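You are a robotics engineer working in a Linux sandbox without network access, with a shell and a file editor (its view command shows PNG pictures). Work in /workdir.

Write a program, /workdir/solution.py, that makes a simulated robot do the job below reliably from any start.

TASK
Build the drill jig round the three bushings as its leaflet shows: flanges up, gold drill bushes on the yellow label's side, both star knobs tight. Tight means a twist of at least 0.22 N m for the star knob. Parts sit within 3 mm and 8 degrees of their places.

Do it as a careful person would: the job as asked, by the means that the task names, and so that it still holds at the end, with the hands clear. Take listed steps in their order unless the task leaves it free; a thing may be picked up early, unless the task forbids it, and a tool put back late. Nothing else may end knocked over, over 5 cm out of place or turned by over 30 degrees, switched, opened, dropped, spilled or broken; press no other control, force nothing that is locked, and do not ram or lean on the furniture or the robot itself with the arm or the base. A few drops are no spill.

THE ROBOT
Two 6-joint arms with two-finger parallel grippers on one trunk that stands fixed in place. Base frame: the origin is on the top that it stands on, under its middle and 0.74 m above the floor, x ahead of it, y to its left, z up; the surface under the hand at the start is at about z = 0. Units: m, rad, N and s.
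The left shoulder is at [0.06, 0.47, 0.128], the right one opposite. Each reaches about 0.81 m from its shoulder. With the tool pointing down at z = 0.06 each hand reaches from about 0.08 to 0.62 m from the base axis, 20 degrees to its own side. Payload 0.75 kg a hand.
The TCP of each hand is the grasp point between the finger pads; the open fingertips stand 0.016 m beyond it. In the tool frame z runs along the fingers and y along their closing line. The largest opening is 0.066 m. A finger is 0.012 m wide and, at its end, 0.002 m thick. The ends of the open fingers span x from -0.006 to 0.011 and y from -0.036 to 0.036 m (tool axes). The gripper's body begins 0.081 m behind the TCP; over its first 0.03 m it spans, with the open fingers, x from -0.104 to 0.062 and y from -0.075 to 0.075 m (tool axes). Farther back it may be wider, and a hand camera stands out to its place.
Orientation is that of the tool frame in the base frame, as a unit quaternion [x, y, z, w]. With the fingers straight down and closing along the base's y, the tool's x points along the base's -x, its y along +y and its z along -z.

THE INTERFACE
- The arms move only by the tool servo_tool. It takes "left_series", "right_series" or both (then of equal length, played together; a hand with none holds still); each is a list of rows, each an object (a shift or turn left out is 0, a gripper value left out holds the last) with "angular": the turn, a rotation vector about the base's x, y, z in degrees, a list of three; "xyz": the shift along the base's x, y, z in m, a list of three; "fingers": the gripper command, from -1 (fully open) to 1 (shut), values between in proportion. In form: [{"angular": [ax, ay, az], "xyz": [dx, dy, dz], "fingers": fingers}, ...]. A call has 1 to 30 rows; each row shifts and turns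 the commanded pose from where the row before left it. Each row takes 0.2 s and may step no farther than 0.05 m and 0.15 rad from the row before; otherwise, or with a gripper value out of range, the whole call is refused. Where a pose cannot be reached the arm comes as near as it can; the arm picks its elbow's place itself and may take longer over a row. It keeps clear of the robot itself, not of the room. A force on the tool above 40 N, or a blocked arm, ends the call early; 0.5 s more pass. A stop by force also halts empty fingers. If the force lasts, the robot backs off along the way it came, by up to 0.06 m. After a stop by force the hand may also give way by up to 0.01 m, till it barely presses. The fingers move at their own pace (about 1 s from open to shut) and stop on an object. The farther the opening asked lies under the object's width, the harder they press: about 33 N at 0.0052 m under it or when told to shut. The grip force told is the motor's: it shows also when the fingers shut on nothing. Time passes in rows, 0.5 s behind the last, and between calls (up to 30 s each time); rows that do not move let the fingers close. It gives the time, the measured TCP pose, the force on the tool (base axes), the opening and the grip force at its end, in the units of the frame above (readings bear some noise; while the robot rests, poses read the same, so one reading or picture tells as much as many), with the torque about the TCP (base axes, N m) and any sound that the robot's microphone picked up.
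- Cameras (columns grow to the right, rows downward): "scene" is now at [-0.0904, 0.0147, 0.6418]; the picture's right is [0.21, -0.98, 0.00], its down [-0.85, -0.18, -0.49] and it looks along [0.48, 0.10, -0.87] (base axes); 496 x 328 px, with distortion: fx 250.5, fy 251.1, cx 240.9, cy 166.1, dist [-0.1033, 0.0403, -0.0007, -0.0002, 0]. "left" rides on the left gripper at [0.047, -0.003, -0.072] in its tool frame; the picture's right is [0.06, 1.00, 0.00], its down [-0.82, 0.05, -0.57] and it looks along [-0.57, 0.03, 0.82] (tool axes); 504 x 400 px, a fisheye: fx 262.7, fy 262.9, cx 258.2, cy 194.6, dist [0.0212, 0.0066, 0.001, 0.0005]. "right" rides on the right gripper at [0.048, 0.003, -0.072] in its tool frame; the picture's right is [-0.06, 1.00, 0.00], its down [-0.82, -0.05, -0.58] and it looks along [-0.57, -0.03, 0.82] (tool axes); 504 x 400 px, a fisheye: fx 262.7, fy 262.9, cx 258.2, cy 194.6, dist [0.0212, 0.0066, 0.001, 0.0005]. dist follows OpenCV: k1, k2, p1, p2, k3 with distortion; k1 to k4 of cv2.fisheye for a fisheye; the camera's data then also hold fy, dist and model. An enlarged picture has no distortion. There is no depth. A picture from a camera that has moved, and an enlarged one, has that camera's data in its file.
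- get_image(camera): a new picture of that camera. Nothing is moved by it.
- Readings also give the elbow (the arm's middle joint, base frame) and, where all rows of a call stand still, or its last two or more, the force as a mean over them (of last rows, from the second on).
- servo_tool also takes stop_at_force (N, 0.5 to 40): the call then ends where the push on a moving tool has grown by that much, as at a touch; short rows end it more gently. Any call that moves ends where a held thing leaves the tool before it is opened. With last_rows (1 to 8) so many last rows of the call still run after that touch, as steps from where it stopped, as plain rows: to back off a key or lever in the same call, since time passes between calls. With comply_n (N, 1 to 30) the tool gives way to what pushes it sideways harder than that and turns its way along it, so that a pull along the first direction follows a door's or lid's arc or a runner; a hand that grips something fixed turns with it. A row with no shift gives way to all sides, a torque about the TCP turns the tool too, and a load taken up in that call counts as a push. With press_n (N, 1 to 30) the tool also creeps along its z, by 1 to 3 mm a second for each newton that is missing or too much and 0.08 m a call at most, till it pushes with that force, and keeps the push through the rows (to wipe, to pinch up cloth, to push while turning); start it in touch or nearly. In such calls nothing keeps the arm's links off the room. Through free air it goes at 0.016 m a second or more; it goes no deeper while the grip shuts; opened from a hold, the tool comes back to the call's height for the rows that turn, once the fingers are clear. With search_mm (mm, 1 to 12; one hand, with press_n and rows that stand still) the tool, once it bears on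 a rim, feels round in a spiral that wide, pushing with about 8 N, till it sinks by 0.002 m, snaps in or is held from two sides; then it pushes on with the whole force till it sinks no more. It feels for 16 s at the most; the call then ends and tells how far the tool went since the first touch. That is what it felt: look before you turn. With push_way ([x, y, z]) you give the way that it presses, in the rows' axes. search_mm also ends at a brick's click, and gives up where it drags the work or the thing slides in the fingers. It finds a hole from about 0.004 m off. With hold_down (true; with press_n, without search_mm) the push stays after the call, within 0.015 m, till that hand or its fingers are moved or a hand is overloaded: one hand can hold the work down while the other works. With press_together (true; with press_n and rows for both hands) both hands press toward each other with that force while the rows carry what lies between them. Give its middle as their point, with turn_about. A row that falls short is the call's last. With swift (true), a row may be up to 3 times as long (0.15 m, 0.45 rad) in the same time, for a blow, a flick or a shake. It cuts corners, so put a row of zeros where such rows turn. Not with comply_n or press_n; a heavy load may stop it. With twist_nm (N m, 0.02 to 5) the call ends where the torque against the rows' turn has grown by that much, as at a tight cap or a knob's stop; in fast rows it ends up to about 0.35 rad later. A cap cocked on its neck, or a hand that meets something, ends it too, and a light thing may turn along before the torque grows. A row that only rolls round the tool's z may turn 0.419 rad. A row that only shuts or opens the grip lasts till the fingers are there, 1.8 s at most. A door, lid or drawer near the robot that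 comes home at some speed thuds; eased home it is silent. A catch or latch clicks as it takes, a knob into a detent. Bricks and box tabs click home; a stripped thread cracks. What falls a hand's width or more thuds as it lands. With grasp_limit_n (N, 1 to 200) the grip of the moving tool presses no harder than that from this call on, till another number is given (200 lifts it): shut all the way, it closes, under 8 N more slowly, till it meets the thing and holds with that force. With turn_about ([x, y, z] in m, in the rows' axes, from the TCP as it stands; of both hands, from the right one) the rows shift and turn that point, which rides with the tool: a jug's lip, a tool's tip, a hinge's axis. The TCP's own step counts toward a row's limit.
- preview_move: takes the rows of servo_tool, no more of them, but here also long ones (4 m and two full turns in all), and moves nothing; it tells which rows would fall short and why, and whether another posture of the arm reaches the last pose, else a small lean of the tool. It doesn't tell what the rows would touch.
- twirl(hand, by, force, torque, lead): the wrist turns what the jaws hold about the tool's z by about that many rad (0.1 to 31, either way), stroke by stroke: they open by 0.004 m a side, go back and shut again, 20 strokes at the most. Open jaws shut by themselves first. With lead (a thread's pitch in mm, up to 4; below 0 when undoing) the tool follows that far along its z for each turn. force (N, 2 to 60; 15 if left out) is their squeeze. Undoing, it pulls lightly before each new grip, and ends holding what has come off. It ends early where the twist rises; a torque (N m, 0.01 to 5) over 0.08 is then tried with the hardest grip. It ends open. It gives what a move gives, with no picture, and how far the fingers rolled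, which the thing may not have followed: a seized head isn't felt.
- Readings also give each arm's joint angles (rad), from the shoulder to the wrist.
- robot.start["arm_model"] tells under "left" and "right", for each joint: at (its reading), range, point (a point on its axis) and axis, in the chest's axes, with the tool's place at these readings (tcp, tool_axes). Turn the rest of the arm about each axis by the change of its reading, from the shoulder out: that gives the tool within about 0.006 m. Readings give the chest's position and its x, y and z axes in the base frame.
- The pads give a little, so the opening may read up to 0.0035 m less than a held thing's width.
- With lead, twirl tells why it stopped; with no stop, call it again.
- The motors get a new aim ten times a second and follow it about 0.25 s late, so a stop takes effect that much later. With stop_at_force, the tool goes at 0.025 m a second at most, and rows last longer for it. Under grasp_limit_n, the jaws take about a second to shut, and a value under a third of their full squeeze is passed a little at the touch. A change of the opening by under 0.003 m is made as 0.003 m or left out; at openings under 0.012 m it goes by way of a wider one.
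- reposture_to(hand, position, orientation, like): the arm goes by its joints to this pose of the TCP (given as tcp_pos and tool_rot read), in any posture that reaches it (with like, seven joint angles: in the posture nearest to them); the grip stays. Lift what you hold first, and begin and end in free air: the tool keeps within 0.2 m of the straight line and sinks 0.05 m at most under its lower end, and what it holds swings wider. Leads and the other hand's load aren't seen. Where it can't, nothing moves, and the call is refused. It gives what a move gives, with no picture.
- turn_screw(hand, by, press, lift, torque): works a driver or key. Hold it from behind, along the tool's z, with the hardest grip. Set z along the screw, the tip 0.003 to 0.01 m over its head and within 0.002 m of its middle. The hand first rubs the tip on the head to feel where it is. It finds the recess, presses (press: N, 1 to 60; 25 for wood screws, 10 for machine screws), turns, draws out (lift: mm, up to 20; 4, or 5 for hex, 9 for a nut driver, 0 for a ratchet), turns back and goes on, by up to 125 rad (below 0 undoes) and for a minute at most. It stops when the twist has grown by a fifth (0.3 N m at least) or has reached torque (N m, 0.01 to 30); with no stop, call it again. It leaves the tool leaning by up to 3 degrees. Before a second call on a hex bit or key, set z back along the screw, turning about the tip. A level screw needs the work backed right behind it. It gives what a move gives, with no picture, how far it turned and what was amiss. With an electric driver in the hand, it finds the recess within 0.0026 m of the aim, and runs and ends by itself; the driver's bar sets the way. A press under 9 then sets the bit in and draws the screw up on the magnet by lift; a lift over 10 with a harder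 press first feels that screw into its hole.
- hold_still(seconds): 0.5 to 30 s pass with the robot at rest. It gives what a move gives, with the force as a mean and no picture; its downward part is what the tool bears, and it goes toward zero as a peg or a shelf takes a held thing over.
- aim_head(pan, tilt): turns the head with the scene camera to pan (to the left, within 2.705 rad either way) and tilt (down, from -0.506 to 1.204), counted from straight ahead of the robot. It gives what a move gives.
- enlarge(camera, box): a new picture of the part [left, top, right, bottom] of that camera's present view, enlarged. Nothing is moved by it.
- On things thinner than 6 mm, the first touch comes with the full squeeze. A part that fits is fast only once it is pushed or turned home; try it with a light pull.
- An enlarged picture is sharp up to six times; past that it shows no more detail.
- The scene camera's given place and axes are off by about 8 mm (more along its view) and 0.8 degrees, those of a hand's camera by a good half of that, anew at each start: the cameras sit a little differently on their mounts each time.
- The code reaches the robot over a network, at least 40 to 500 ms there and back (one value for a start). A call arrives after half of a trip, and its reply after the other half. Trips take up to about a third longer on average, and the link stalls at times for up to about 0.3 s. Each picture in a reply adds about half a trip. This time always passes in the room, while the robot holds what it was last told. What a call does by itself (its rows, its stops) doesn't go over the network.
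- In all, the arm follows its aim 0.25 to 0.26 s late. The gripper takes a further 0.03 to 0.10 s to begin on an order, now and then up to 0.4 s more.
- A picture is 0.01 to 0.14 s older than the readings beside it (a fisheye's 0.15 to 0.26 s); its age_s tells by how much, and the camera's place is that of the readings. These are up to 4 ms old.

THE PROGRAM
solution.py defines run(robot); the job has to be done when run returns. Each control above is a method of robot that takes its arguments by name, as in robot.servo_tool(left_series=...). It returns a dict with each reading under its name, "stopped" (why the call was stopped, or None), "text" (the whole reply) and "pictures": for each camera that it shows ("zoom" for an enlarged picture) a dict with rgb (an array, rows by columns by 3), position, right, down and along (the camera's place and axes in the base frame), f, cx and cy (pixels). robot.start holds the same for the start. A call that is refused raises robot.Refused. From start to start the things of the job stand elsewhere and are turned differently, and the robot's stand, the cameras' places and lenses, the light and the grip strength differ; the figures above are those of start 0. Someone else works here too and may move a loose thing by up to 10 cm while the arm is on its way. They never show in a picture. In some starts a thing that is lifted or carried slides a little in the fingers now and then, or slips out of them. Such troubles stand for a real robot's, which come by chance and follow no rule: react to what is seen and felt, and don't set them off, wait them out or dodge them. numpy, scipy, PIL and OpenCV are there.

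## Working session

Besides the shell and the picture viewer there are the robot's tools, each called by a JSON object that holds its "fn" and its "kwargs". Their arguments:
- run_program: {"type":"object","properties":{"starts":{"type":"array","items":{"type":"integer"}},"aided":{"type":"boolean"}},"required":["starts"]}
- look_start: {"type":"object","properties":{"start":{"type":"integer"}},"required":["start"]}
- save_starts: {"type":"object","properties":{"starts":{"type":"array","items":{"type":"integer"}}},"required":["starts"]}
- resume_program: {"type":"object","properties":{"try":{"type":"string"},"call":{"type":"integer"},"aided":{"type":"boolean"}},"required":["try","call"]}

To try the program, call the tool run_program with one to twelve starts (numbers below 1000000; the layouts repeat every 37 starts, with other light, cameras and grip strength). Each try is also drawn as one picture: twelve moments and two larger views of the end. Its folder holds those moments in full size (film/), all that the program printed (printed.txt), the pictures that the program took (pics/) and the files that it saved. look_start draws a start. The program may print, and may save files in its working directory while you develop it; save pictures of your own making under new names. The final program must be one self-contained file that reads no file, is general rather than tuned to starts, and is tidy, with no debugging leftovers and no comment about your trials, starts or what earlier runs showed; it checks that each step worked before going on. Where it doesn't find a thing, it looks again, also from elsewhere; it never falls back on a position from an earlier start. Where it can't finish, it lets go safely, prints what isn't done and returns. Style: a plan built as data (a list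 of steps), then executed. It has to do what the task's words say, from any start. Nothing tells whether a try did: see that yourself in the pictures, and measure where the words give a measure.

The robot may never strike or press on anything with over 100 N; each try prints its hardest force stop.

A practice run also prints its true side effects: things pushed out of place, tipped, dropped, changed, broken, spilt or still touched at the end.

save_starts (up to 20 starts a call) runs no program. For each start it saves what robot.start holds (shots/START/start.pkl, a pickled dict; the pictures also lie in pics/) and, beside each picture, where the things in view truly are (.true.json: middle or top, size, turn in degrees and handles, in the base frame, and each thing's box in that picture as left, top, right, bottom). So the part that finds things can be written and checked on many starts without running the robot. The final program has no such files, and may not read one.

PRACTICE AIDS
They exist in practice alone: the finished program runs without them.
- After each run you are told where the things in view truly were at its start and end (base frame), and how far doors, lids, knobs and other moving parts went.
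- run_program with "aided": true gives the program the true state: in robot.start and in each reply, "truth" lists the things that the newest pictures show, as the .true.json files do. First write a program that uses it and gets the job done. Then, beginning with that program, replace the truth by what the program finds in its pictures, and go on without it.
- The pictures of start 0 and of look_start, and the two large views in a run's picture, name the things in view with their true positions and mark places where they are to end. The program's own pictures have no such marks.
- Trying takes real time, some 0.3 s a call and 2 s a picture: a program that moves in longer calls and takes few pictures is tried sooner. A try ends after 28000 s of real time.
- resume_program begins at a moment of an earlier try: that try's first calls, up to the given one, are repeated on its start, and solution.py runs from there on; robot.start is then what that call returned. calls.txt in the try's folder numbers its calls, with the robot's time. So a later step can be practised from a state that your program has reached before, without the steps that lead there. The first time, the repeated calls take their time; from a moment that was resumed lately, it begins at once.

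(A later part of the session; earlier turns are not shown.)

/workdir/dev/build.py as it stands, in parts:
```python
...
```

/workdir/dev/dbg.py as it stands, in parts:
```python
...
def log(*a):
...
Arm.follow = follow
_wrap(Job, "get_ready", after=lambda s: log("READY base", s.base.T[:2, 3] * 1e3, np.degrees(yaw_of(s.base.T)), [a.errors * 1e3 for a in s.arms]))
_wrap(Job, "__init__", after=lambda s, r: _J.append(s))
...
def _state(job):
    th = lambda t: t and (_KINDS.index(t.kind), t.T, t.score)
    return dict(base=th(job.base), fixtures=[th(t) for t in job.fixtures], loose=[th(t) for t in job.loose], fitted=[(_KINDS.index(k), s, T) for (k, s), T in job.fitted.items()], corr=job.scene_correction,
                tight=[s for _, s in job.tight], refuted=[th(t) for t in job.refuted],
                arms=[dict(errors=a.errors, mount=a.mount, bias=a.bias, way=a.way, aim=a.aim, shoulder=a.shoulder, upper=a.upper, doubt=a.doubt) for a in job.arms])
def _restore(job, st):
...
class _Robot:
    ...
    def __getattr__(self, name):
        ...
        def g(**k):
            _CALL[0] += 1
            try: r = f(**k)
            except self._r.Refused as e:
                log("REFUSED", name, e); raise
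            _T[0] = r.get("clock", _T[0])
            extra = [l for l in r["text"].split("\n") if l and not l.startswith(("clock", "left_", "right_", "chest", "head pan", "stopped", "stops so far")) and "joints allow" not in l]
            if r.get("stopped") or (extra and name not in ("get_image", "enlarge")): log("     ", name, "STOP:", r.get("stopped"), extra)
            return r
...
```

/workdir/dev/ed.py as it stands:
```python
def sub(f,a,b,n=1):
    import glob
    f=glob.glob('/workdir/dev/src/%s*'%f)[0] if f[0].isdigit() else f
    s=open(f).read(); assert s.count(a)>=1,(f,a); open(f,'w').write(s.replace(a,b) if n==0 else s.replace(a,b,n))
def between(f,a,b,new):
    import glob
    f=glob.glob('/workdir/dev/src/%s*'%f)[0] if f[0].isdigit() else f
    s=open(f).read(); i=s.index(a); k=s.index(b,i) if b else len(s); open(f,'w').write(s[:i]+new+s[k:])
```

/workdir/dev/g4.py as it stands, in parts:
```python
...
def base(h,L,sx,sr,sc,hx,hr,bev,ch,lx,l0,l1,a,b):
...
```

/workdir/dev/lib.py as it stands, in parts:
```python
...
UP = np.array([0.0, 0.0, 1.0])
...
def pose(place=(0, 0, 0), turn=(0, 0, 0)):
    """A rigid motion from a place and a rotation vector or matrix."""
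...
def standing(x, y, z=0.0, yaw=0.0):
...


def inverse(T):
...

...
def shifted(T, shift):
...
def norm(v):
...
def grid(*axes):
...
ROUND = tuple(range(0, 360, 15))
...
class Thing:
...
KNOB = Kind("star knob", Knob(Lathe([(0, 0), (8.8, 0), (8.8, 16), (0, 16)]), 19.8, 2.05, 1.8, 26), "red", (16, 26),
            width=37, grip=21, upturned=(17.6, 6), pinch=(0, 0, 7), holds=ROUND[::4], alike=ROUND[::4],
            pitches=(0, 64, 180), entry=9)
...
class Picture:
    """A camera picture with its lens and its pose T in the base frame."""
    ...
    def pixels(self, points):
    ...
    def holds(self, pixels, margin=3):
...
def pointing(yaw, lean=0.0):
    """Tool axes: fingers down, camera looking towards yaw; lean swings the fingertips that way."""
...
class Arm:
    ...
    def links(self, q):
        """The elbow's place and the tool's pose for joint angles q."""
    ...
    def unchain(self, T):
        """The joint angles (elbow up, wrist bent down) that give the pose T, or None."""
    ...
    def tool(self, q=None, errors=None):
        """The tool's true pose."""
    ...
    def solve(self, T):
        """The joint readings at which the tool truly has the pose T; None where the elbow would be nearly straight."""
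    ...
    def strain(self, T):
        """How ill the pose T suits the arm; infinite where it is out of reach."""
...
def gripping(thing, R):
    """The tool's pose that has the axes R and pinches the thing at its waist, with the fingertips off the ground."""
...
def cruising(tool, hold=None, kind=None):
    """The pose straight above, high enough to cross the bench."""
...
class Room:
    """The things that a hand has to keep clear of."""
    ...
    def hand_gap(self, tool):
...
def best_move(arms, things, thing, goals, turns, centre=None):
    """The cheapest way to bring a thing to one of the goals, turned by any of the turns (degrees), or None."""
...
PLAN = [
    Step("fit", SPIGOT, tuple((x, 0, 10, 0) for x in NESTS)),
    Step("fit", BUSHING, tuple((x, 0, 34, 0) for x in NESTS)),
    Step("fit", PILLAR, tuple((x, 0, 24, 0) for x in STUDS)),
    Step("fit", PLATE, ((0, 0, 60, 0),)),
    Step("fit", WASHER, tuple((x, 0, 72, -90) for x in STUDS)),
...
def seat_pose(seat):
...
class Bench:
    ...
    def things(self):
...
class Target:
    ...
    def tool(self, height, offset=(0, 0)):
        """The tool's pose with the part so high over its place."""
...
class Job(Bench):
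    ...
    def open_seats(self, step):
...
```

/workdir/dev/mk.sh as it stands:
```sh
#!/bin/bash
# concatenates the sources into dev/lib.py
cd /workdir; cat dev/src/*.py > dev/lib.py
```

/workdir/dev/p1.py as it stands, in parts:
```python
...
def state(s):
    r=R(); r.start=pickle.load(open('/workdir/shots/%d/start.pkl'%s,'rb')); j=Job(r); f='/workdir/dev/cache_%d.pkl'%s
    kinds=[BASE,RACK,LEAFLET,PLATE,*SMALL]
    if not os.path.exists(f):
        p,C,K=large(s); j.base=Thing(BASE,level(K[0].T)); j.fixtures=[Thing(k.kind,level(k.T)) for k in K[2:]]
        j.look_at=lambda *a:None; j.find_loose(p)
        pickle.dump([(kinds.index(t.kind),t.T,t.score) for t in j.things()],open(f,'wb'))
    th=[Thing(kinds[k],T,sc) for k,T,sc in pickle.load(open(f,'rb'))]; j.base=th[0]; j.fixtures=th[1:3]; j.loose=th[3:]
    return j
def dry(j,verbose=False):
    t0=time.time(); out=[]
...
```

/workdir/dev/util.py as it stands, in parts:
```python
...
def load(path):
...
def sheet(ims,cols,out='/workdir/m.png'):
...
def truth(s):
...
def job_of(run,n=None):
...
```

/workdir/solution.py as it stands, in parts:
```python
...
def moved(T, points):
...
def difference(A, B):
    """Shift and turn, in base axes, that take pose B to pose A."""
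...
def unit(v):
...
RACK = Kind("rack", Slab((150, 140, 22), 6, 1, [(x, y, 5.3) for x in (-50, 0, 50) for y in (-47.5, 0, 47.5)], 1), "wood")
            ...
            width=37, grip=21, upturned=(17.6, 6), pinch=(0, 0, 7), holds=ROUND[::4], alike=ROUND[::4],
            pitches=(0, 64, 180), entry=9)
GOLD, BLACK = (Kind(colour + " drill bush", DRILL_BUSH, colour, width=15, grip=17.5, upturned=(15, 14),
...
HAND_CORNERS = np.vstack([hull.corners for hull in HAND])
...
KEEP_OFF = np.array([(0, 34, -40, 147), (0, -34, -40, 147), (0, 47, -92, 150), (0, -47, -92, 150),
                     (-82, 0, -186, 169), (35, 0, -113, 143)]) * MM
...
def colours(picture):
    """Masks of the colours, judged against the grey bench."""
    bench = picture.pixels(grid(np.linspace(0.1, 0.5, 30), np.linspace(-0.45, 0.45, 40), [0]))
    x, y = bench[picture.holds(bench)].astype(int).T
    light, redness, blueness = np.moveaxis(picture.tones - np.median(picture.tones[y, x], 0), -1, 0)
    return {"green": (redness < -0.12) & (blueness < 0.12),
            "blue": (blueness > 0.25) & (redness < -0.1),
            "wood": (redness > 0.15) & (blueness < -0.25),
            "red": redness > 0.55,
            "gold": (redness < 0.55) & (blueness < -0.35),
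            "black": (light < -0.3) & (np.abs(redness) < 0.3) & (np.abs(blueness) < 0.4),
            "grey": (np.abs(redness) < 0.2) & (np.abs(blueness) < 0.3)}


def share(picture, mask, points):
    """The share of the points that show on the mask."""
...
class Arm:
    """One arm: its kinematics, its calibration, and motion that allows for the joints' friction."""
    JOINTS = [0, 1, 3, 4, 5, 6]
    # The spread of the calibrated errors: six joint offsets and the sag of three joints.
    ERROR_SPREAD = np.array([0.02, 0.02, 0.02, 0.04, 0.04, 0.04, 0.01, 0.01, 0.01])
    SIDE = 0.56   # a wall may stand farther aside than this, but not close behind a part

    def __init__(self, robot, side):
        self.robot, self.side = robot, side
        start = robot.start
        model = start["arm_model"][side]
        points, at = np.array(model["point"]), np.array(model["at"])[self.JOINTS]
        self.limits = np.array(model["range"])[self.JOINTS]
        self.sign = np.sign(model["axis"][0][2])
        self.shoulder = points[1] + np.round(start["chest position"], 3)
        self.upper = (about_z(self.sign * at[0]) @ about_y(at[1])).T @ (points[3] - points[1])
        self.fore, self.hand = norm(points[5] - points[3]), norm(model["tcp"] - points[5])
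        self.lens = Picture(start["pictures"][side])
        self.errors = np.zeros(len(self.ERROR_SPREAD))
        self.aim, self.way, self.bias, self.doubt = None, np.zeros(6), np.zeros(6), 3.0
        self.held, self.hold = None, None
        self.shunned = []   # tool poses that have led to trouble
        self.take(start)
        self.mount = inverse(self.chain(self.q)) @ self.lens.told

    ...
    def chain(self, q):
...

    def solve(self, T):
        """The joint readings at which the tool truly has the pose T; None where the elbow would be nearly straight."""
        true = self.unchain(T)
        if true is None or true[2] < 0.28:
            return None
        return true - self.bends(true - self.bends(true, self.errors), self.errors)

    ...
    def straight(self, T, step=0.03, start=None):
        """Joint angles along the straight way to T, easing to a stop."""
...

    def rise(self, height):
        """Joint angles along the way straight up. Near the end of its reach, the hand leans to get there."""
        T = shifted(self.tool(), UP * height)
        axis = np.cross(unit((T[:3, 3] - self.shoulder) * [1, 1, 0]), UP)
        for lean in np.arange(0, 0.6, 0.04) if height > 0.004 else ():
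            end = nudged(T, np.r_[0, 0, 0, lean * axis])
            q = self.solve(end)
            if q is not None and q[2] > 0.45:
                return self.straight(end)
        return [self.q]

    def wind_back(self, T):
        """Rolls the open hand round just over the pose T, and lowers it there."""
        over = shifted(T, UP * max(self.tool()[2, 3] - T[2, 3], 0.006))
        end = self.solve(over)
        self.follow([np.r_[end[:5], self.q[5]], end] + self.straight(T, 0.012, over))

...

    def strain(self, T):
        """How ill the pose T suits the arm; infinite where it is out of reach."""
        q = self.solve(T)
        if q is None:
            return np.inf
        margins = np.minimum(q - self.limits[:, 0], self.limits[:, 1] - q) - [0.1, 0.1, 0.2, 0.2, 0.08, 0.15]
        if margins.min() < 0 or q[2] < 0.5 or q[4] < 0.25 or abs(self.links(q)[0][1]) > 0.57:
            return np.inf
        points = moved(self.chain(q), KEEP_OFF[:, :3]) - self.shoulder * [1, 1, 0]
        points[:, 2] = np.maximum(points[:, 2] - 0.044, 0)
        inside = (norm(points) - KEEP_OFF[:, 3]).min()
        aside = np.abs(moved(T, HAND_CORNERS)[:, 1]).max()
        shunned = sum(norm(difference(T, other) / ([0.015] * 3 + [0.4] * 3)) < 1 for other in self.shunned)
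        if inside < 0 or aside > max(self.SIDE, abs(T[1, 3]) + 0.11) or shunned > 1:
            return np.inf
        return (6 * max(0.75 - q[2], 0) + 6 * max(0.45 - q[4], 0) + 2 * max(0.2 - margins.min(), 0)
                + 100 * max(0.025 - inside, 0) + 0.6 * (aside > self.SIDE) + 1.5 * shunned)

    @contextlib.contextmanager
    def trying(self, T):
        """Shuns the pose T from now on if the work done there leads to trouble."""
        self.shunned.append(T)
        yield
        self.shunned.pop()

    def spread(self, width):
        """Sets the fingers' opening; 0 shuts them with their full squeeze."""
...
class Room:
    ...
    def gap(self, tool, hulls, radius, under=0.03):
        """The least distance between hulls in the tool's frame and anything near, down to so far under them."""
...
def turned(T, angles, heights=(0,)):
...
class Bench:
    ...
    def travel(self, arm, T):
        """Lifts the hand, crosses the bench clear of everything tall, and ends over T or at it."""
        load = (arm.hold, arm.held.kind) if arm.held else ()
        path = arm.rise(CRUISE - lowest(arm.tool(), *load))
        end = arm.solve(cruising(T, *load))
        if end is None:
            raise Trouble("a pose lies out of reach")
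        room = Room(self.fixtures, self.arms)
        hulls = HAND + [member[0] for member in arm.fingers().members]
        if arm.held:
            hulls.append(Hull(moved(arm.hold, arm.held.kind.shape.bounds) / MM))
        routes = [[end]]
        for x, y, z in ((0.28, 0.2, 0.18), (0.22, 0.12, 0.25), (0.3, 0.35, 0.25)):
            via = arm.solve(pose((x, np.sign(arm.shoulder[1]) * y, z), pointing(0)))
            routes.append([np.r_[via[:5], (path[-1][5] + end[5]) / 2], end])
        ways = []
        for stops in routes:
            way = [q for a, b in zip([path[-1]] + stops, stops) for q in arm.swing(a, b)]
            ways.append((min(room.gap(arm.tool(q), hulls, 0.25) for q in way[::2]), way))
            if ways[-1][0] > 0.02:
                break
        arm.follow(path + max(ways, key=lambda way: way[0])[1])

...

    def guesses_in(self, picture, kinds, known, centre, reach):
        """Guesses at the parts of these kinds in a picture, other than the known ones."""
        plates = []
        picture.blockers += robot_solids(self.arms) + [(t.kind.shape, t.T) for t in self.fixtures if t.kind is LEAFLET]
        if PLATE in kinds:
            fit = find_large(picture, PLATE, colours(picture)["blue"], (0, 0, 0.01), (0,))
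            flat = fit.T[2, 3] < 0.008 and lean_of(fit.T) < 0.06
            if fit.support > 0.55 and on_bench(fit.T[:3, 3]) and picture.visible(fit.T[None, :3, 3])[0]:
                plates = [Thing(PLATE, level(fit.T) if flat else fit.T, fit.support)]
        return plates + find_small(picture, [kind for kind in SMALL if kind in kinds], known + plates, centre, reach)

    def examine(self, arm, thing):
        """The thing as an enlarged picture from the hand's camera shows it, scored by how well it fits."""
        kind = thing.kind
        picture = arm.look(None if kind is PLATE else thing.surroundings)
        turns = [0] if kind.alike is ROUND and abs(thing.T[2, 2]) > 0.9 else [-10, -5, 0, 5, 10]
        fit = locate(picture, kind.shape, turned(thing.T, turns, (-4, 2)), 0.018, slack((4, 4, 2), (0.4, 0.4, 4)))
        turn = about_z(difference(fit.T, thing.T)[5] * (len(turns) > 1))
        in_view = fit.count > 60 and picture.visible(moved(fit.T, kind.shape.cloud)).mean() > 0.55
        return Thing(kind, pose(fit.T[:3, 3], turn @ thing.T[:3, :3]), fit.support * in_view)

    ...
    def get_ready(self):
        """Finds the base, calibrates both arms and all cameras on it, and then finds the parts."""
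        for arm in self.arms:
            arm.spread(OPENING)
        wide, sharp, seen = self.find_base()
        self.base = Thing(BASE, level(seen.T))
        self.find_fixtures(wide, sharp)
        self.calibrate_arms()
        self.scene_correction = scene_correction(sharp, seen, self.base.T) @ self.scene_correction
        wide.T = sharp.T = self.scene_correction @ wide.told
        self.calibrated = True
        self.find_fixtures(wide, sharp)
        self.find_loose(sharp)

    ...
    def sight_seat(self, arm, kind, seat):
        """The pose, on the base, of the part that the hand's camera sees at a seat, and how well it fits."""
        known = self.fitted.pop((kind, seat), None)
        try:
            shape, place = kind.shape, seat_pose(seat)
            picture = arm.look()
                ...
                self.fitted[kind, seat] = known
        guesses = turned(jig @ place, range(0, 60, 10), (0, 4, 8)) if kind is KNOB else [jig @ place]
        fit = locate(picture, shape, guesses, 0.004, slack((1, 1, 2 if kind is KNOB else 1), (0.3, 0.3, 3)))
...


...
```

```bash
cd /workdir/dev; cat > k8.py <<'E'
from util import *
j=job_of('035_start11',567); L=pickle.load(open(j.dir+'/looks.pkl','rb')); side,q,w,h=L[572]; a=j.arms[side=='right']; a.q=q
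print(side,q,a.bias,a.tool()[:3,3],a.limits.T)
for dz in (-.05,-.055,-.061): print(a.solve(shifted(a.tool(),UP*dz)))
j=job_of('035_start3',313); a=j.arms[1]; print(a.links(np.array([0.39,-1.11,2.19,-0.14,1.76,-2.7]))[0], a.upper,a.fore,a.hand)
for r in sorted(glob.glob('/workdir/runs/03[035]*/looks.pkl')):
    L=pickle.load(open(r,'rb')); e=np.array([j.arms[1].links(v[1])[0] for v in L.values() if v[0]=='right']); print(r[14:26],e[np.argsort(e[:,1])[:3]].round(2).tolist())
j=job_of('035_start9',470); t=Thing(KNOB,standing(.315,-.583)); j.loose=[x for x in j.loose if x.kind is not KNOB]+[t]
goal=[j.base.T@seat_pose(s) for s in j.open_seats(PLAN[5])]; print(goal[0][:3,3])
room=Room([o for o in j.things() if o is not t],j.arms); k=Thing(KNOB,goal[0])
for yaw in np.radians(ROUND[::2]):
    g=gripping(k,pointing(yaw)); h=inverse(g)@k.T; hi=cruising(g,h,KNOB)
    print(np.degrees(yaw).round(),np.array([a.strain(g) for a in j.arms]+[a.strain(hi) for a in j.arms]+[room.hand_gap(g)*1e3,room.hand_gap(hi)*1e3]).round(1))
print(best_move(j.arms,j.things(),t,[standing(.2,-.1)],ROUND))
E
python3 k8.py 2>&1 | cut -c1-200
```

```text
left [ 0.8989  0.6991  0.7017 -0.0297  1.7238 -0.9783] [ 0.0078  0.0054  0.0004 -0.0041 -0.0044  0.0094] [0.3981 0.0567 0.1711] [[-3.0543 -1.8151  0.0349 -3.0543 -1.8326 -3.0543]
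 [ 3.0543  1.2217  3.1067  3.0543  2.1991  3.0543]]
[ 0.8989  0.675   0.9123 -0.0295  1.5372 -0.9752]
[ 0.8989  0.6755  0.9282 -0.0295  1.5209 -0.9749]
[ 0.8989  0.6766  0.9463 -0.0295  1.5018 -0.9746]
[-0.1641 -0.5621  0.3147] [0.0595 0.     0.3   ] 0.3000387974912578 0.19971642396157605
030_start0/l [[0.03, -0.55, 0.42], [-0.02, -0.47, 0.42], [-0.21, -0.47, 0.27]]
030_start4/l [[0.06, -0.49, 0.43], [0.05, -0.47, 0.43], [0.05, -0.47, 0.43]]
030_start6/l [[0.06, -0.46, 0.43], [0.12, -0.45, 0.43], [0.1, -0.44, 0.43]]
030_start8/l [[-0.2, -0.51, 0.28], [-0.2, -0.5, 0.28], [-0.19, -0.5, 0.3]]
033_start0/l [[0.06, -0.52, 0.43], [0.03, -0.49, 0.43], [0.1, -0.39, 0.42]]
033_start12/ [[0.1, -0.42, 0.43], [0.07, -0.41, 0.43], [0.12, -0.39, 0.42]]
033_start3/l [[0.01, -0.51, 0.43], [0.06, -0.46, 0.43], [0.06, -0.46, 0.43]]
033_start7/l [[0.05, -0.55, 0.42], [0.02, -0.5, 0.43], [0.06, -0.47, 0.43]]
033_start8/l [[0.04, -0.52, 0.43], [-0.01, -0.5, 0.42], [0.06, -0.47, 0.43]]
033_start9/l [[0.06, -0.48, 0.43], [0.04, -0.48, 0.43], [0.0, -0.48, 0.43]]
035_start11/ [[-0.16, -0.58, 0.31], [-0.16, -0.58, 0.31], [-0.17, -0.57, 0.31]]
035_start12/ [[0.04, -0.48, 0.43], [0.11, -0.45, 0.43], [0.11, -0.43, 0.43]]
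035_start17/ [[-0.02, -0.51, 0.42], [0.04, -0.5, 0.43], [0.06, -0.48, 0.43]]
035_start3/l [[0.01, -0.52, 0.43], [-0.02, -0.47, 0.42], [0.06, -0.47, 0.43]]
035_start8/l [[0.04, -0.52, 0.43], [-0.01, -0.5, 0.43], [0.06, -0.46, 0.43]]
035_start9/l [[0.06, -0.49, 0.43], [0.08, -0.48, 0.43], [0.04, -0.48, 0.43]]
[ 0.4133 -0.0353  0.081 ]
0.0 [ inf  0.5  inf  inf 30.  30. ]
30.0 [ inf  0.5  inf  inf 30.  30. ]
60.0 [ inf  0.5  inf  inf 30.  30. ]
90.0 [ inf  0.5  inf  inf 30.  30. ]
120.0 [ inf  0.5  inf  inf 30.  30. ]
150.0 [ inf  0.5  inf  inf 30.  30. ]
180.0 [ inf  0.5  inf  inf 30.  30. ]
210.0 [ inf  0.5  inf  inf 30.  30. ]
240.0 [inf inf inf inf 30. 30.]
270.0 [ inf  0.5  inf  inf 30.  30. ]
300.0 [ inf  0.5  inf  inf 30.  30. ]
330.0 [ inf  0.5  inf  inf 30.  30. ]
Move(cost=np.float64(1.3472406853736913), arm=<lib.Arm object at 0x7fe0022c04d0>, thing=Thing(kind=Kind(name='star knob', shape=<lib.Knob object at 0x7fdfe853be00>, colour='red', painted=(16, 26), wid
       [ 0.   ,  1.   ,  0.   , -0.583],
       [ 0.   ,  0.   ,  1.   ,  0.   ],
       [ 0.   ,  0.   ,  0.   ,  1.   ]]), score=0.0), grip=array([[-1.   ,  0.   ,  0.   ,  0.315],
       [ 0.   ,  1.   ,  0.   , -0.583],
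       [-0.   ,  0.   , -1.   ,  0.028],
       [ 0.   ,  0.   ,  0.   ,  1.   ]]), opening=0.053, goal=array([[ 1. ,  0. ,  0. ,  0.2],
       [ 0. ,  1. ,  0. , -0.1],
       [ 0. ,  0. ,  1. ,  0. ],
       [ 0. ,  0. ,  0. ,  1. ]]), end=array([[ 0. , -1. ,  0. ,  0.2],
       [ 1. ,  0. ,  0. , -0.1],
       [ 0. ,  0. ,  1. ,  0. ],
       [ 0. ,  0. ,  0. ,  1. ]]), release=array([[-0.   , -1.   ,  0.   ,  0.2  ],
       [-1.   ,  0.   ,  0.   , -0.1  ],
       [-0.   ,  0.   , -1.   ,  0.028],
       [ 0.   ,  0.   ,  0.   ,  1.   ]]))
```

```bash
cd /workdir/dev; cat > k9.py <<'E'
from util import *
j=job_of('035_start9',470)
for a in j.arms: a.errors=a.errors*0
for s in range(20):
    b=[t for t in truth(s) if t['name']=='jig base'][0]; c=np.array(b['centre']); y=np.radians(b['yaw']); o=[]
    for k in(-1,1):
        p=c[:2]+k*.115*np.array([np.cos(y),np.sin(y)]); r=[norm(p-a.shoulder[:2]) for a in j.arms]; a=j.arms[int(np.argmin(r))]
        qs=[a.unchain(pose((*p,z),pointing(0))) for z in (.109,.116,.135,.16)]
        o.append('r %.3f q2 %s'%(min(r),[None if q is None else round(float(q[2]),2) for q in qs]))
    print(s,c[:2],b['yaw'],o)
E
python3 k9.py
```

```text
0 [0.335 0.08 ] -90.0 ['r 0.389 q2 [1.76, 1.75, 1.71, 1.65]', 'r 0.515 q2 [1.1, 1.08, 1.03, 0.94]']
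1 [0.304 0.077] 97.0 ['r 0.504 q2 [1.17, 1.15, 1.1, 1.02]', 'r 0.361 q2 [1.88, 1.86, 1.82, 1.76]']
2 [ 0.335 -0.12 ] -90.0 ['r 0.540 q2 [0.89, 0.87, 0.8, 0.69]', 'r 0.362 q2 [1.88, 1.86, 1.82, 1.76]']
3 [0.285 0.08 ] -90.0 ['r 0.355 q2 [1.9, 1.89, 1.85, 1.79]', 'r 0.490 q2 [1.26, 1.25, 1.2, 1.12]']
4 [ 0.392 -0.011] -76.0 ['r 0.479 q2 [1.33, 1.31, 1.27, 1.2]', 'r 0.500 q2 [1.2, 1.18, 1.13, 1.05]']
5 [ 0.335 -0.02 ] -90.0 ['r 0.465 q2 [1.4, 1.39, 1.34, 1.28]', 'r 0.433 q2 [1.56, 1.55, 1.51, 1.45]']
6 [0.335 0.08 ] -90.0 ['r 0.389 q2 [1.76, 1.75, 1.71, 1.65]', 'r 0.515 q2 [1.1, 1.08, 1.03, 0.94]']
7 [0.335 0.08 ] -90.0 ['r 0.389 q2 [1.76, 1.75, 1.71, 1.65]', 'r 0.515 q2 [1.1, 1.08, 1.03, 0.94]']
8 [0.285 0.03 ] -90.0 ['r 0.395 q2 [1.74, 1.72, 1.68, 1.62]', 'r 0.446 q2 [1.5, 1.49, 1.45, 1.38]']
9 [ 0.407 -0.148] -97.0 ['r 0.566 q2 [0.59, 0.55, 0.4, None]', 'r 0.393 q2 [1.75, 1.74, 1.69, 1.63]']
10 [0.335 0.08 ] -90.0 ['r 0.389 q2 [1.76, 1.75, 1.71, 1.65]', 'r 0.515 q2 [1.1, 1.08, 1.03, 0.94]']
11 [ 0.366 -0.055] 74.0 ['r 0.410 q2 [1.67, 1.66, 1.62, 1.56]', 'r 0.535 q2 [0.94, 0.92, 0.86, 0.75]']
12 [0.394 0.047] -71.0 ['r 0.432 q2 [1.57, 1.56, 1.51, 1.45]', 'r 0.552 q2 [0.77, 0.75, 0.66, 0.51]']
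13 [0.335 0.08 ] -90.0 ['r 0.389 q2 [1.76, 1.75, 1.71, 1.65]', 'r 0.515 q2 [1.1, 1.08, 1.03, 0.94]']
14 [ 0.335 -0.02 ] -90.0 ['r 0.465 q2 [1.4, 1.39, 1.34, 1.28]', 'r 0.433 q2 [1.56, 1.55, 1.51, 1.45]']
15 [ 0.335 -0.02 ] -90.0 ['r 0.465 q2 [1.4, 1.39, 1.34, 1.28]', 'r 0.433 q2 [1.56, 1.55, 1.51, 1.45]']
16 [0.335 0.03 ] -90.0 ['r 0.426 q2 [1.6, 1.59, 1.54, 1.48]', 'r 0.473 q2 [1.36, 1.34, 1.3, 1.23]']
17 [ 0.342 -0.148] 94.0 ['r 0.356 q2 [1.9, 1.88, 1.84, 1.78]', 'r 0.516 q2 [1.09, 1.07, 1.02, 0.93]']
18 [0.335 0.08 ] -90.0 ['r 0.389 q2 [1.76, 1.75, 1.71, 1.65]', 'r 0.515 q2 [1.1, 1.08, 1.03, 0.94]']
19 [0.285 0.03 ] -90.0 ['r 0.395 q2 [1.74, 1.72, 1.68, 1.62]', 'r 0.446 q2 [1.5, 1.49, 1.45, 1.38]']
```

```bash
cd /workdir/dev; cat > w2.py <<'E'
from util import *
seen={}
for d in sorted(glob.glob('/workdir/runs/0[123]*')):
    fs=sorted(glob.glob(d+'/pics/*_scene.png'))
    if len(fs)>1 and glob.glob(d+'/st*.pkl') and 'aim_head' in open(d+'/calls.txt').read()[:300]: seen[int(d.split('start')[-1])]=fs[1]
ims=[]
for s,f in sorted(seen.items()):
    p=Picture(load(f)); rack=[t for t in truth(s) if t['name']=='bush block'][0]['centre'][1]
    bench = p.pixels(grid(np.linspace(0.1, 0.5, 30), np.linspace(-0.45, 0.45, 40), [0])); x, y = bench[p.holds(bench)].astype(int).T
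    t=p.tones-np.median(p.tones[y,x],0); row=[]
    for dy in (.04,.02,0,-.02,-.04,-.08):
        px=p.pixels(grid(np.linspace(.1,.55,30),[rack-.36+dy],[0])); x,y=px[p.holds(px)].astype(int).T
        row.append(str(np.median(t[y,x],0).round(2)) if len(x) else '-')
    print(s,'%.2f'%(rack-.36),*row); ims.append(p.rgb)
sheet([cv2.resize(i,None,fx=.7,fy=.7) for i in ims],4)
E
python3 w2.py | sed 's/  */ /g'
```

```text
Traceback (most recent call last):
  File "/workdir/dev/w2.py", line 8, in <module>
    p=Picture(load(f)); rack=[t for t in truth(s) if t['name']=='bush block'][0]['centre'][1]
                             ~~~~~~~~~~~~~~~~~~~~~~~~~~~~~~~~~~~~~~~~~~~~~~~~^^^
IndexError: list index out of range
```

View /workdir/m.png

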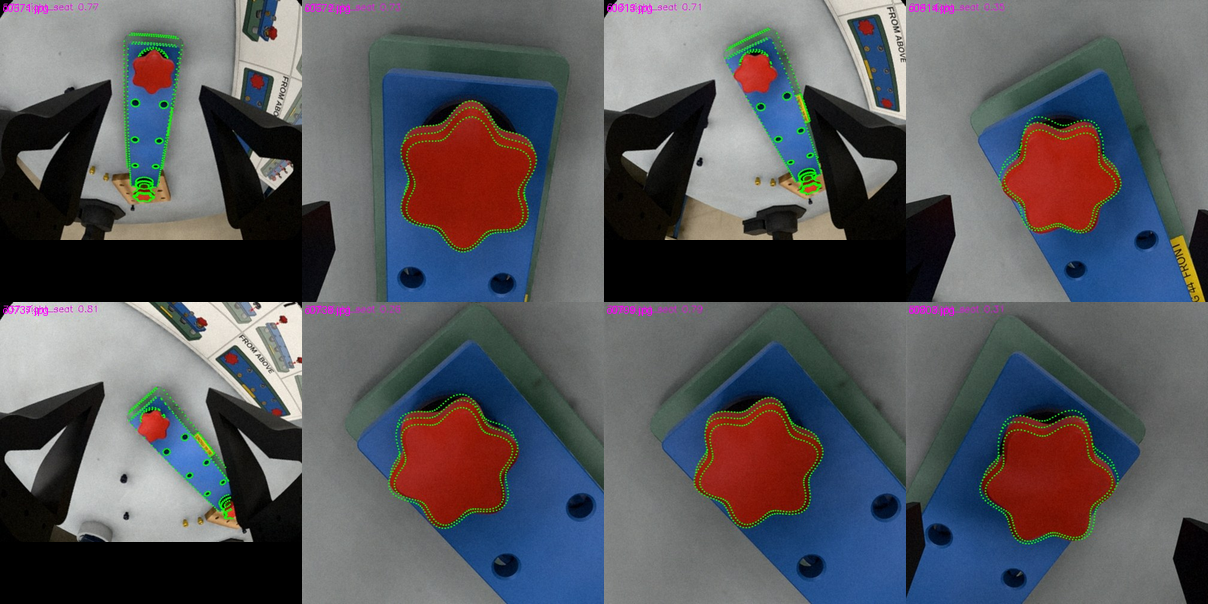

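```bash
cd /workdir/dev; sed -i "s|rack=\[t for t in truth(s).*|rack=[t for t in job_of(f.split('/pics')[0]).fixtures if t.kind is RACK][0].T[1,3]|" w2.py; python3 w2.py | sed 's/  */ /g'
```

```text
0 -0.56 [-0.09 0.01 -0.02] [-0.21 0.04 -0.07] [-0.44 0.1 -0.26] [-0.3 0.1 -0.23] [-0.22 0.1 -0.21] [-0.14 0.09 -0.21]
1 -0.56 [-0.06 0.01 -0.02] [-0.08 0.01 -0.02] [-0.54 0.11 -0.25] [-0.48 0.12 -0.3 ] [-0.26 0.11 -0.24] [-0.07 0.1 -0.21]
3 -0.53 [-0.08 0. -0.01] [-0.1 0. -0.01] [-0.15 0. -0.01] [-0.16 0. -0.01] [-0.62 0.09 -0.24] [-0.45 0.1 -0.24]
4 -0.66 [-0.21 0. -0.02] [-0.27 0.01 -0.02] [-0.33 0.01 -0.03] [-0.35 0.01 -0.04] [-0.49 0.09 -0.22] [-0.24 0.09 -0.21]
5 -0.65 [-0.23 0.01 -0.02] [-0.24 0.01 -0.02] [-0.47 0.1 -0.21] [-0.33 0.1 -0.22] [-0.17 0.1 -0.21] [-0.1 0.1 -0.21]
6 -0.56 [-0.07 0.01 -0.01] [-0.08 0.01 -0.01] [-0.3 0.05 -0.1 ] [-0.39 0.1 -0.22] [-0.23 0.1 -0.21] [-0.1 0.1 -0.2]
7 -0.56 [-0.11 0. -0.01] [-0.14 0. -0.01] [-0.47 0.08 -0.18] [-0.41 0.1 -0.22] [-0.31 0.09 -0.2 ] [-0.26 0.1 -0.2 ]
8 -0.61 [-0.2 0.01 -0.02] [-0.25 0.01 -0.02] [-0.66 0.11 -0.25] [-0.51 0.12 -0.25] [-0.39 0.11 -0.23] [-0.3 0.1 -0.22]
9 -0.76 [-0.17 0.01 -0.02] [-0.17 0.02 -0.05] [-0.35 0.1 -0.24] [-0.29 0.1 -0.23] [-0.25 0.1 -0.23] [-0.21 0.1 -0.22]
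11 -0.66 [-0.21 0.01 -0.03] [-0.24 0.01 -0.03] [-0.25 0.01 -0.04] [-0.43 0.1 -0.23] [-0.31 0.11 -0.25] [-0.16 0.1 -0.22]
12 -0.56 [-0.13 0.01 -0.02] [-0.53 0.1 -0.23] [-0.47 0.11 -0.25] [-0.37 0.1 -0.23] [-0.32 0.1 -0.22] [-0.23 0.09 -0.21]
13 -0.57 [-0.07 0.01 -0.02] [-0.09 0.01 -0.02] [-0.46 0.08 -0.18] [-0.37 0.1 -0.24] [-0.21 0.1 -0.22] [-0.14 0.1 -0.21]
17 -0.76 [-0.18 0. -0.01] [-0.18 0. -0.01] [-0.17 0.01 -0.02] [-0.38 0.1 -0.23] [-0.34 0.1 -0.23] [-0.29 0.1 -0.23]
```

View /workdir/m.png

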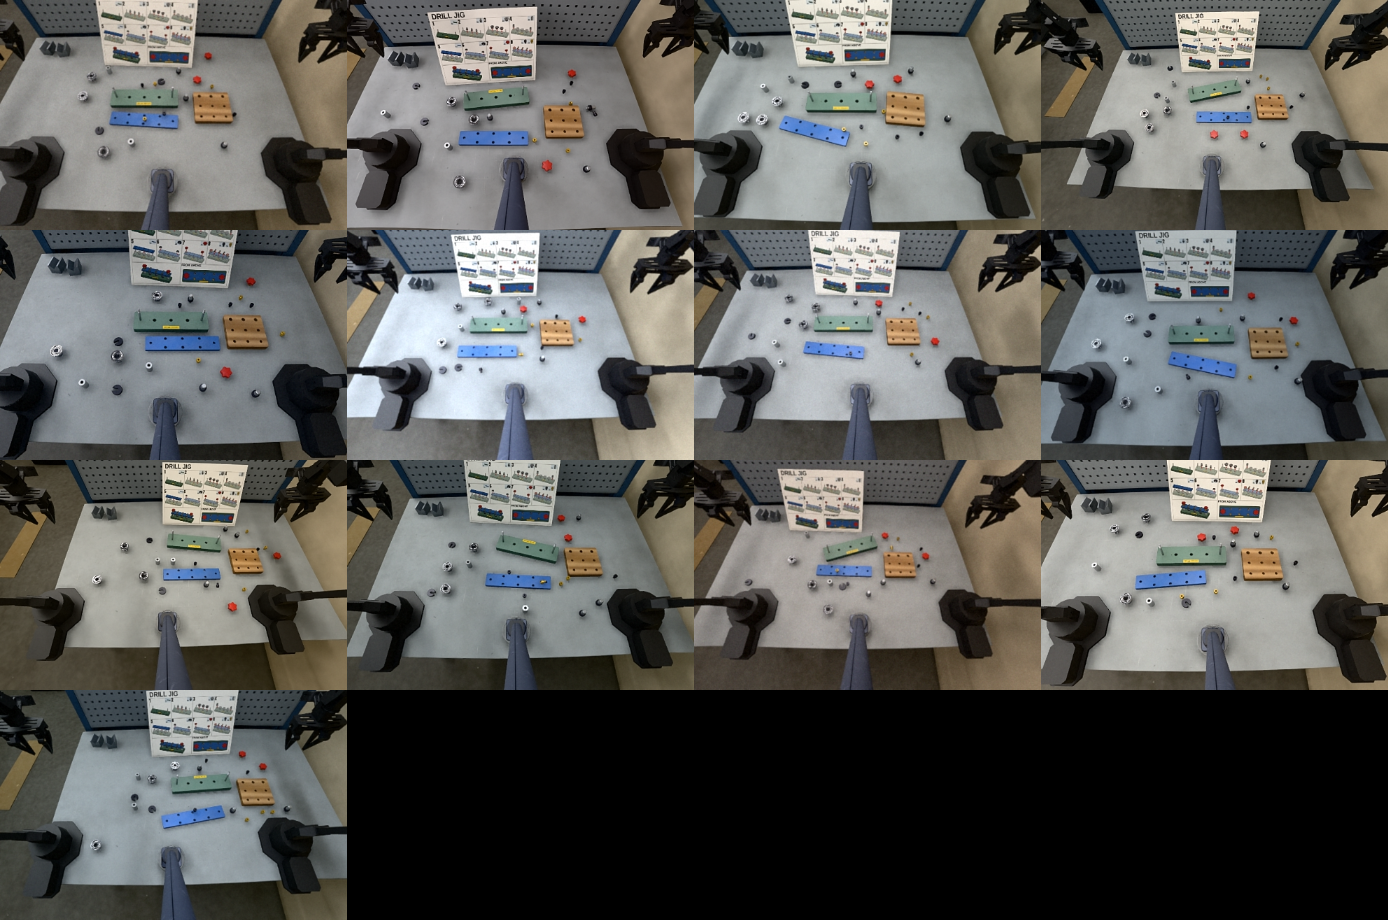

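```bash
cd /workdir/dev; cat > e.py <<'E'
from ed import *
sub('40','''    SIDE = 0.56   # a wall may stand farther aside than this, but not close behind a part
''','')
sub('40','''        self.shunned = []   # tool poses that have led to trouble
''','''        self.shunned = []   # tool poses that have led to trouble
        self.wall = 0.59    # how far aside there is known to be room
''')
sub('40','''    def solve(self, T):
        """The joint readings at which the tool truly has the pose T; None where the elbow would be nearly straight."""
        true = self.unchain(T)
        if true is None or true[2] < 0.28:
            return None
''','''    def eased(self, T):
        """The pose T or, where the elbow would be nearly straight, that pose leaned about the held thing's foot."""
        pivot = (T @ self.hold if self.held else T)[:3, 3]
        wrist, home = T[:3, 3] - self.hand * T[:3, 2] - pivot, self.shoulder - pivot
        span = 0.995 * (norm(self.upper) + self.fore)
        cosines = np.array([wrist @ home, (wrist @ wrist + home @ home - span ** 2) / 2]) / norm(wrist) / norm(home)
        excess = max(np.subtract(*np.arccos(np.clip(cosines, -1, 1))), 0)
        return pose(pivot, excess * unit(np.cross(wrist, home))) @ pose(-pivot) @ T

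    def solve(self, T):
        """The joint readings at which the tool truly has the pose T, eased if need be; None if it is out of reach."""
        true = self.unchain(self.eased(T))
        if true is None or true[2] < 0.28:
            return None
''')
between('40','    def rise(self, height):','    def wind_back','''    def rise(self, height):
        """Joint angles along the way straight up, if the arm can go there."""
        T = shifted(self.tool(), UP * height)
        return self.straight(T) if height > 0.004 and self.solve(T) is not None else [self.q]

''')
between('40','    def strain(self, T):','    @contextlib','''    def wall_gap(self, q):
        elbow, tool = self.links(q)
        return self.wall - max(abs(elbow[1]) + 0.04, np.abs(moved(tool, HAND_CORNERS)[:, 1]).max())

    def foot_gap(self, q):
        points = moved(self.chain(q), KEEP_OFF[:, :3]) - self.shoulder * [1, 1, 0]
        points[:, 2] = np.maximum(points[:, 2] - 0.044, 0)
        return (norm(points) - KEEP_OFF[:, 3]).min()

    def strain(self, T):
        """How ill the pose T suits the arm; infinite where it is out of reach."""
        q = self.solve(T)
        if q is None:
            return np.inf
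        margin = (np.minimum(q - self.limits[:, 0], self.limits[:, 1] - q) - [0.1, 0.1, 0.2, 0.2, 0.08, 0.15]).min()
        if margin < 0 or q[4] < 0.25 or self.wall_gap(q) < 0.015:
            return np.inf
        lean, foot = norm(difference(self.tool(q), T)[3:]), self.foot_gap(q)
        shunned = sum(norm(difference(T, other) / ([0.015] * 3 + [0.4] * 3)) < 1 for other in self.shunned)
        if lean > 0.12 or foot < 0 or shunned > 1:
            return np.inf
        shortfalls = np.maximum([0.75 - q[2], 0.45 - q[4], 0.2 - margin, 0.025 - foot], 0)
        return shortfalls @ [6, 6, 2, 100] + 30 * lean + 1.5 * shunned

''')
sub('35','''            "red": redness > 0.55,
''','''            "beige": (redness > 0.05) & (blueness < -0.12),
            "red": redness > 0.55,
''')
sub('60','''ways.append((min(room.gap(arm.tool(q), hulls, 0.25) for q in way[::2]), way))''',
'''ways.append((min(min(room.gap(arm.tool(q), hulls, 0.25), arm.wall_gap(q) + 0.005) for q in way[::2]), way))''')
sub('60','''    def guesses_in(''','''    def find_walls(self, wide):
        """Finds where, if at all, a wall shows beside the bench. It stands a little beyond the bench's edge."""
        wall = colours(wide)["beige"]
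        for arm in self.arms:
            for y in np.arange(0.54, 0.8, 0.01):
                if share(wide, wall, grid(np.linspace(0.1, 0.55, 30), [np.sign(arm.shoulder[1]) * y], [0])) > 0.4:
                    break
            arm.wall = y + 0.04

    def guesses_in(''')
sub('60','''        self.calibrated = True
''','''        self.calibrated = True
        self.find_walls(wide)
''')
sub('60','''        guesses = turned(jig @ place, range(0, 60, 10), (0, 4, 8)) if kind is KNOB else [jig @ place]''',
'''        guesses = turned(jig @ place, range(0, 60, 3), (0, 2.5, 5, 7.5)) if kind is KNOB else [jig @ place]''')
sub('60','''turns = [0] if kind.alike is ROUND and abs(thing.T[2, 2]) > 0.9 else [-10, -5, 0, 5, 10]''','''turns = [0] if kind.alike is ROUND and abs(thing.T[2, 2]) > 0.9 else range(-12, 13, 3)''')
sub('25','pitches=(0, 64, 180)','pitches=(0, 64, 90, 180)')
sub('dbg.py','doubt=a.doubt)','doubt=a.doubt, wall=a.wall)')
sub('dbg.py','''[a.errors * 1e3 for a in s.arms]''','''[a.wall for a in s.arms], [a.errors * 1e3 for a in s.arms]''')
sub('dbg.py','''"stopped", "stops so far"))''','''"stopped", "stops so far", "hardest press"))''')
sub('p1.py','''j.loose=th[3:]
''','''j.loose=th[3:]
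    j.arms[0].wall=.83; j.arms[1].wall=.36+.04-[t for t in j.fixtures if t.kind is RACK][0].T[1,3]
''')
E
python3 e.py; cat > extra.py <<'E'

_f2 = Arm.follow
def follow(self, path, free=True):
    b = self.bias.copy(); q0 = self.q.copy()
    _f2(self, path, free)
    log("      FOLLOW n", len(path), "dq", (path[-1] - q0) * 1e3, "err", (self.q - path[-1]) * 1e3, "way", self.way, "bias", b * 1e3, "aim-q", (self.aim - self.q) * 1e3)
Arm.follow = follow
E
python3 build.py 035_start11 567; tail -c 600 /workdir/solution.py | head -3 | cut -c1-100; (python3 p2.py KNOB 180 10 > a.txt 2>&1; python3 p2.py KNOB 64 10 >> a.txt 2>&1; python3 p2.py KNOB 90 10 >> a.txt 2>&1) &
sleep 1
```

```text
89896568665d9428473fd4f5c28f5c28f647bfc14e3bcd35a858473fc0db8bac710cb36568685d94285d942847bff0000000

_f2 = Arm.follow
```

```bash
cd /workdir/dev; echo "del PLAN[7:]; PATIENCE = 3" >> extra.py; python3 build.py 035_start11 567; tail -1 /workdir/solution.py
```

```text
del PLAN[7:]; PATIENCE = 3
```

{"fn": "resume_program", "kwargs": {"try": "035_start11", "call": 567}}

```text
start 11: the program ran to its end; ended at 1205 s after 55 calls; force stops 0; side effects: none; picture: runs/036_start11/film.png
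truly, at the start (base frame, m): jig base middle [0.366, -0.055, 0.045], turned 74.0 degrees; locating spigot middle [0.101, -0.326, 0.022], turned -3.0 degrees; undrilled bushing middle [0.371, 0.191, 0.013], turned -157.0 degrees; gold drill bush middle [0.212, -0.22, 0.011], turned 65.0 degrees; black drill bush middle [0.137, -0.034, 0.011], turned 33.0 degrees; locating spigot middle [0.556, -0.331, 0.022], turned -132.0 degrees; undrilled bushing middle [0.166, 0.283, 0.013], turned 34.0 degrees; gold drill bush middle [0.187, -0.186, 0.011], turned -30.0 degrees; black drill bush middle [0.243, 0.027, 0.011], turned 37.0 degrees; locating spigot middle [0.061, -0.252, 0.022], turned 178.0 degrees; undrilled bushing middle [0.269, 0.294, 0.013], turned 113.0 degrees; gold drill bush middle [0.194, -0.112, 0.019], turned 16.0 degrees; black drill bush middle [0.219, -0.432, 0.011], turned 9.0 degrees; bush plate middle [0.204, -0.01, 0.006], turned -94.0 degrees; spacer pillar middle [0.283, 0.202, 0.018], turned 167.0 degrees; slotted washer middle [0.155, 0.35, 0.005], turned -16.0 degrees
truly, at the end (base frame, m): jig base middle [0.365, -0.054, 0.045], turned 74.0 degrees; gold drill bush middle [0.212, -0.22, 0.011], turned 65.0 degrees; black drill bush middle [0.137, -0.034, 0.011], turned 33.0 degrees; undrilled bushing middle [0.383, 0.005, 0.047], turned 33.0 degrees; gold drill bush middle [0.187, -0.186, 0.011], turned -30.0 degrees; black drill bush middle [0.243, 0.027, 0.011], turned 37.0 degrees; gold drill bush middle [0.542, -0.299, 0.007], turned 152.0 degrees; black drill bush middle [0.219, -0.432, 0.011], turned 9.0 degrees; bush plate middle [0.365, -0.054, 0.066], turned -106.0 degrees; slotted washer middle [0.334, -0.165, 0.077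], turned 73.0 degrees; spacer pillar middle [0.334, -0.165, 0.042], turned -113.0 degrees; slotted washer middle [0.398, 0.057, 0.077], turned -40.0 degrees; star knob middle [0.334, -0.165, 0.094], turned 74.0 degrees; star knob middle [0.397, 0.056, 0.094], turned 15.0 degrees; bush block middle [0.295, -0.3, 0.011], turned -90.0 degrees; vee block middle [0.63, 0.42, 0.023], turned -80.0 degrees
fitted 13 tight 2 real 133 s
```

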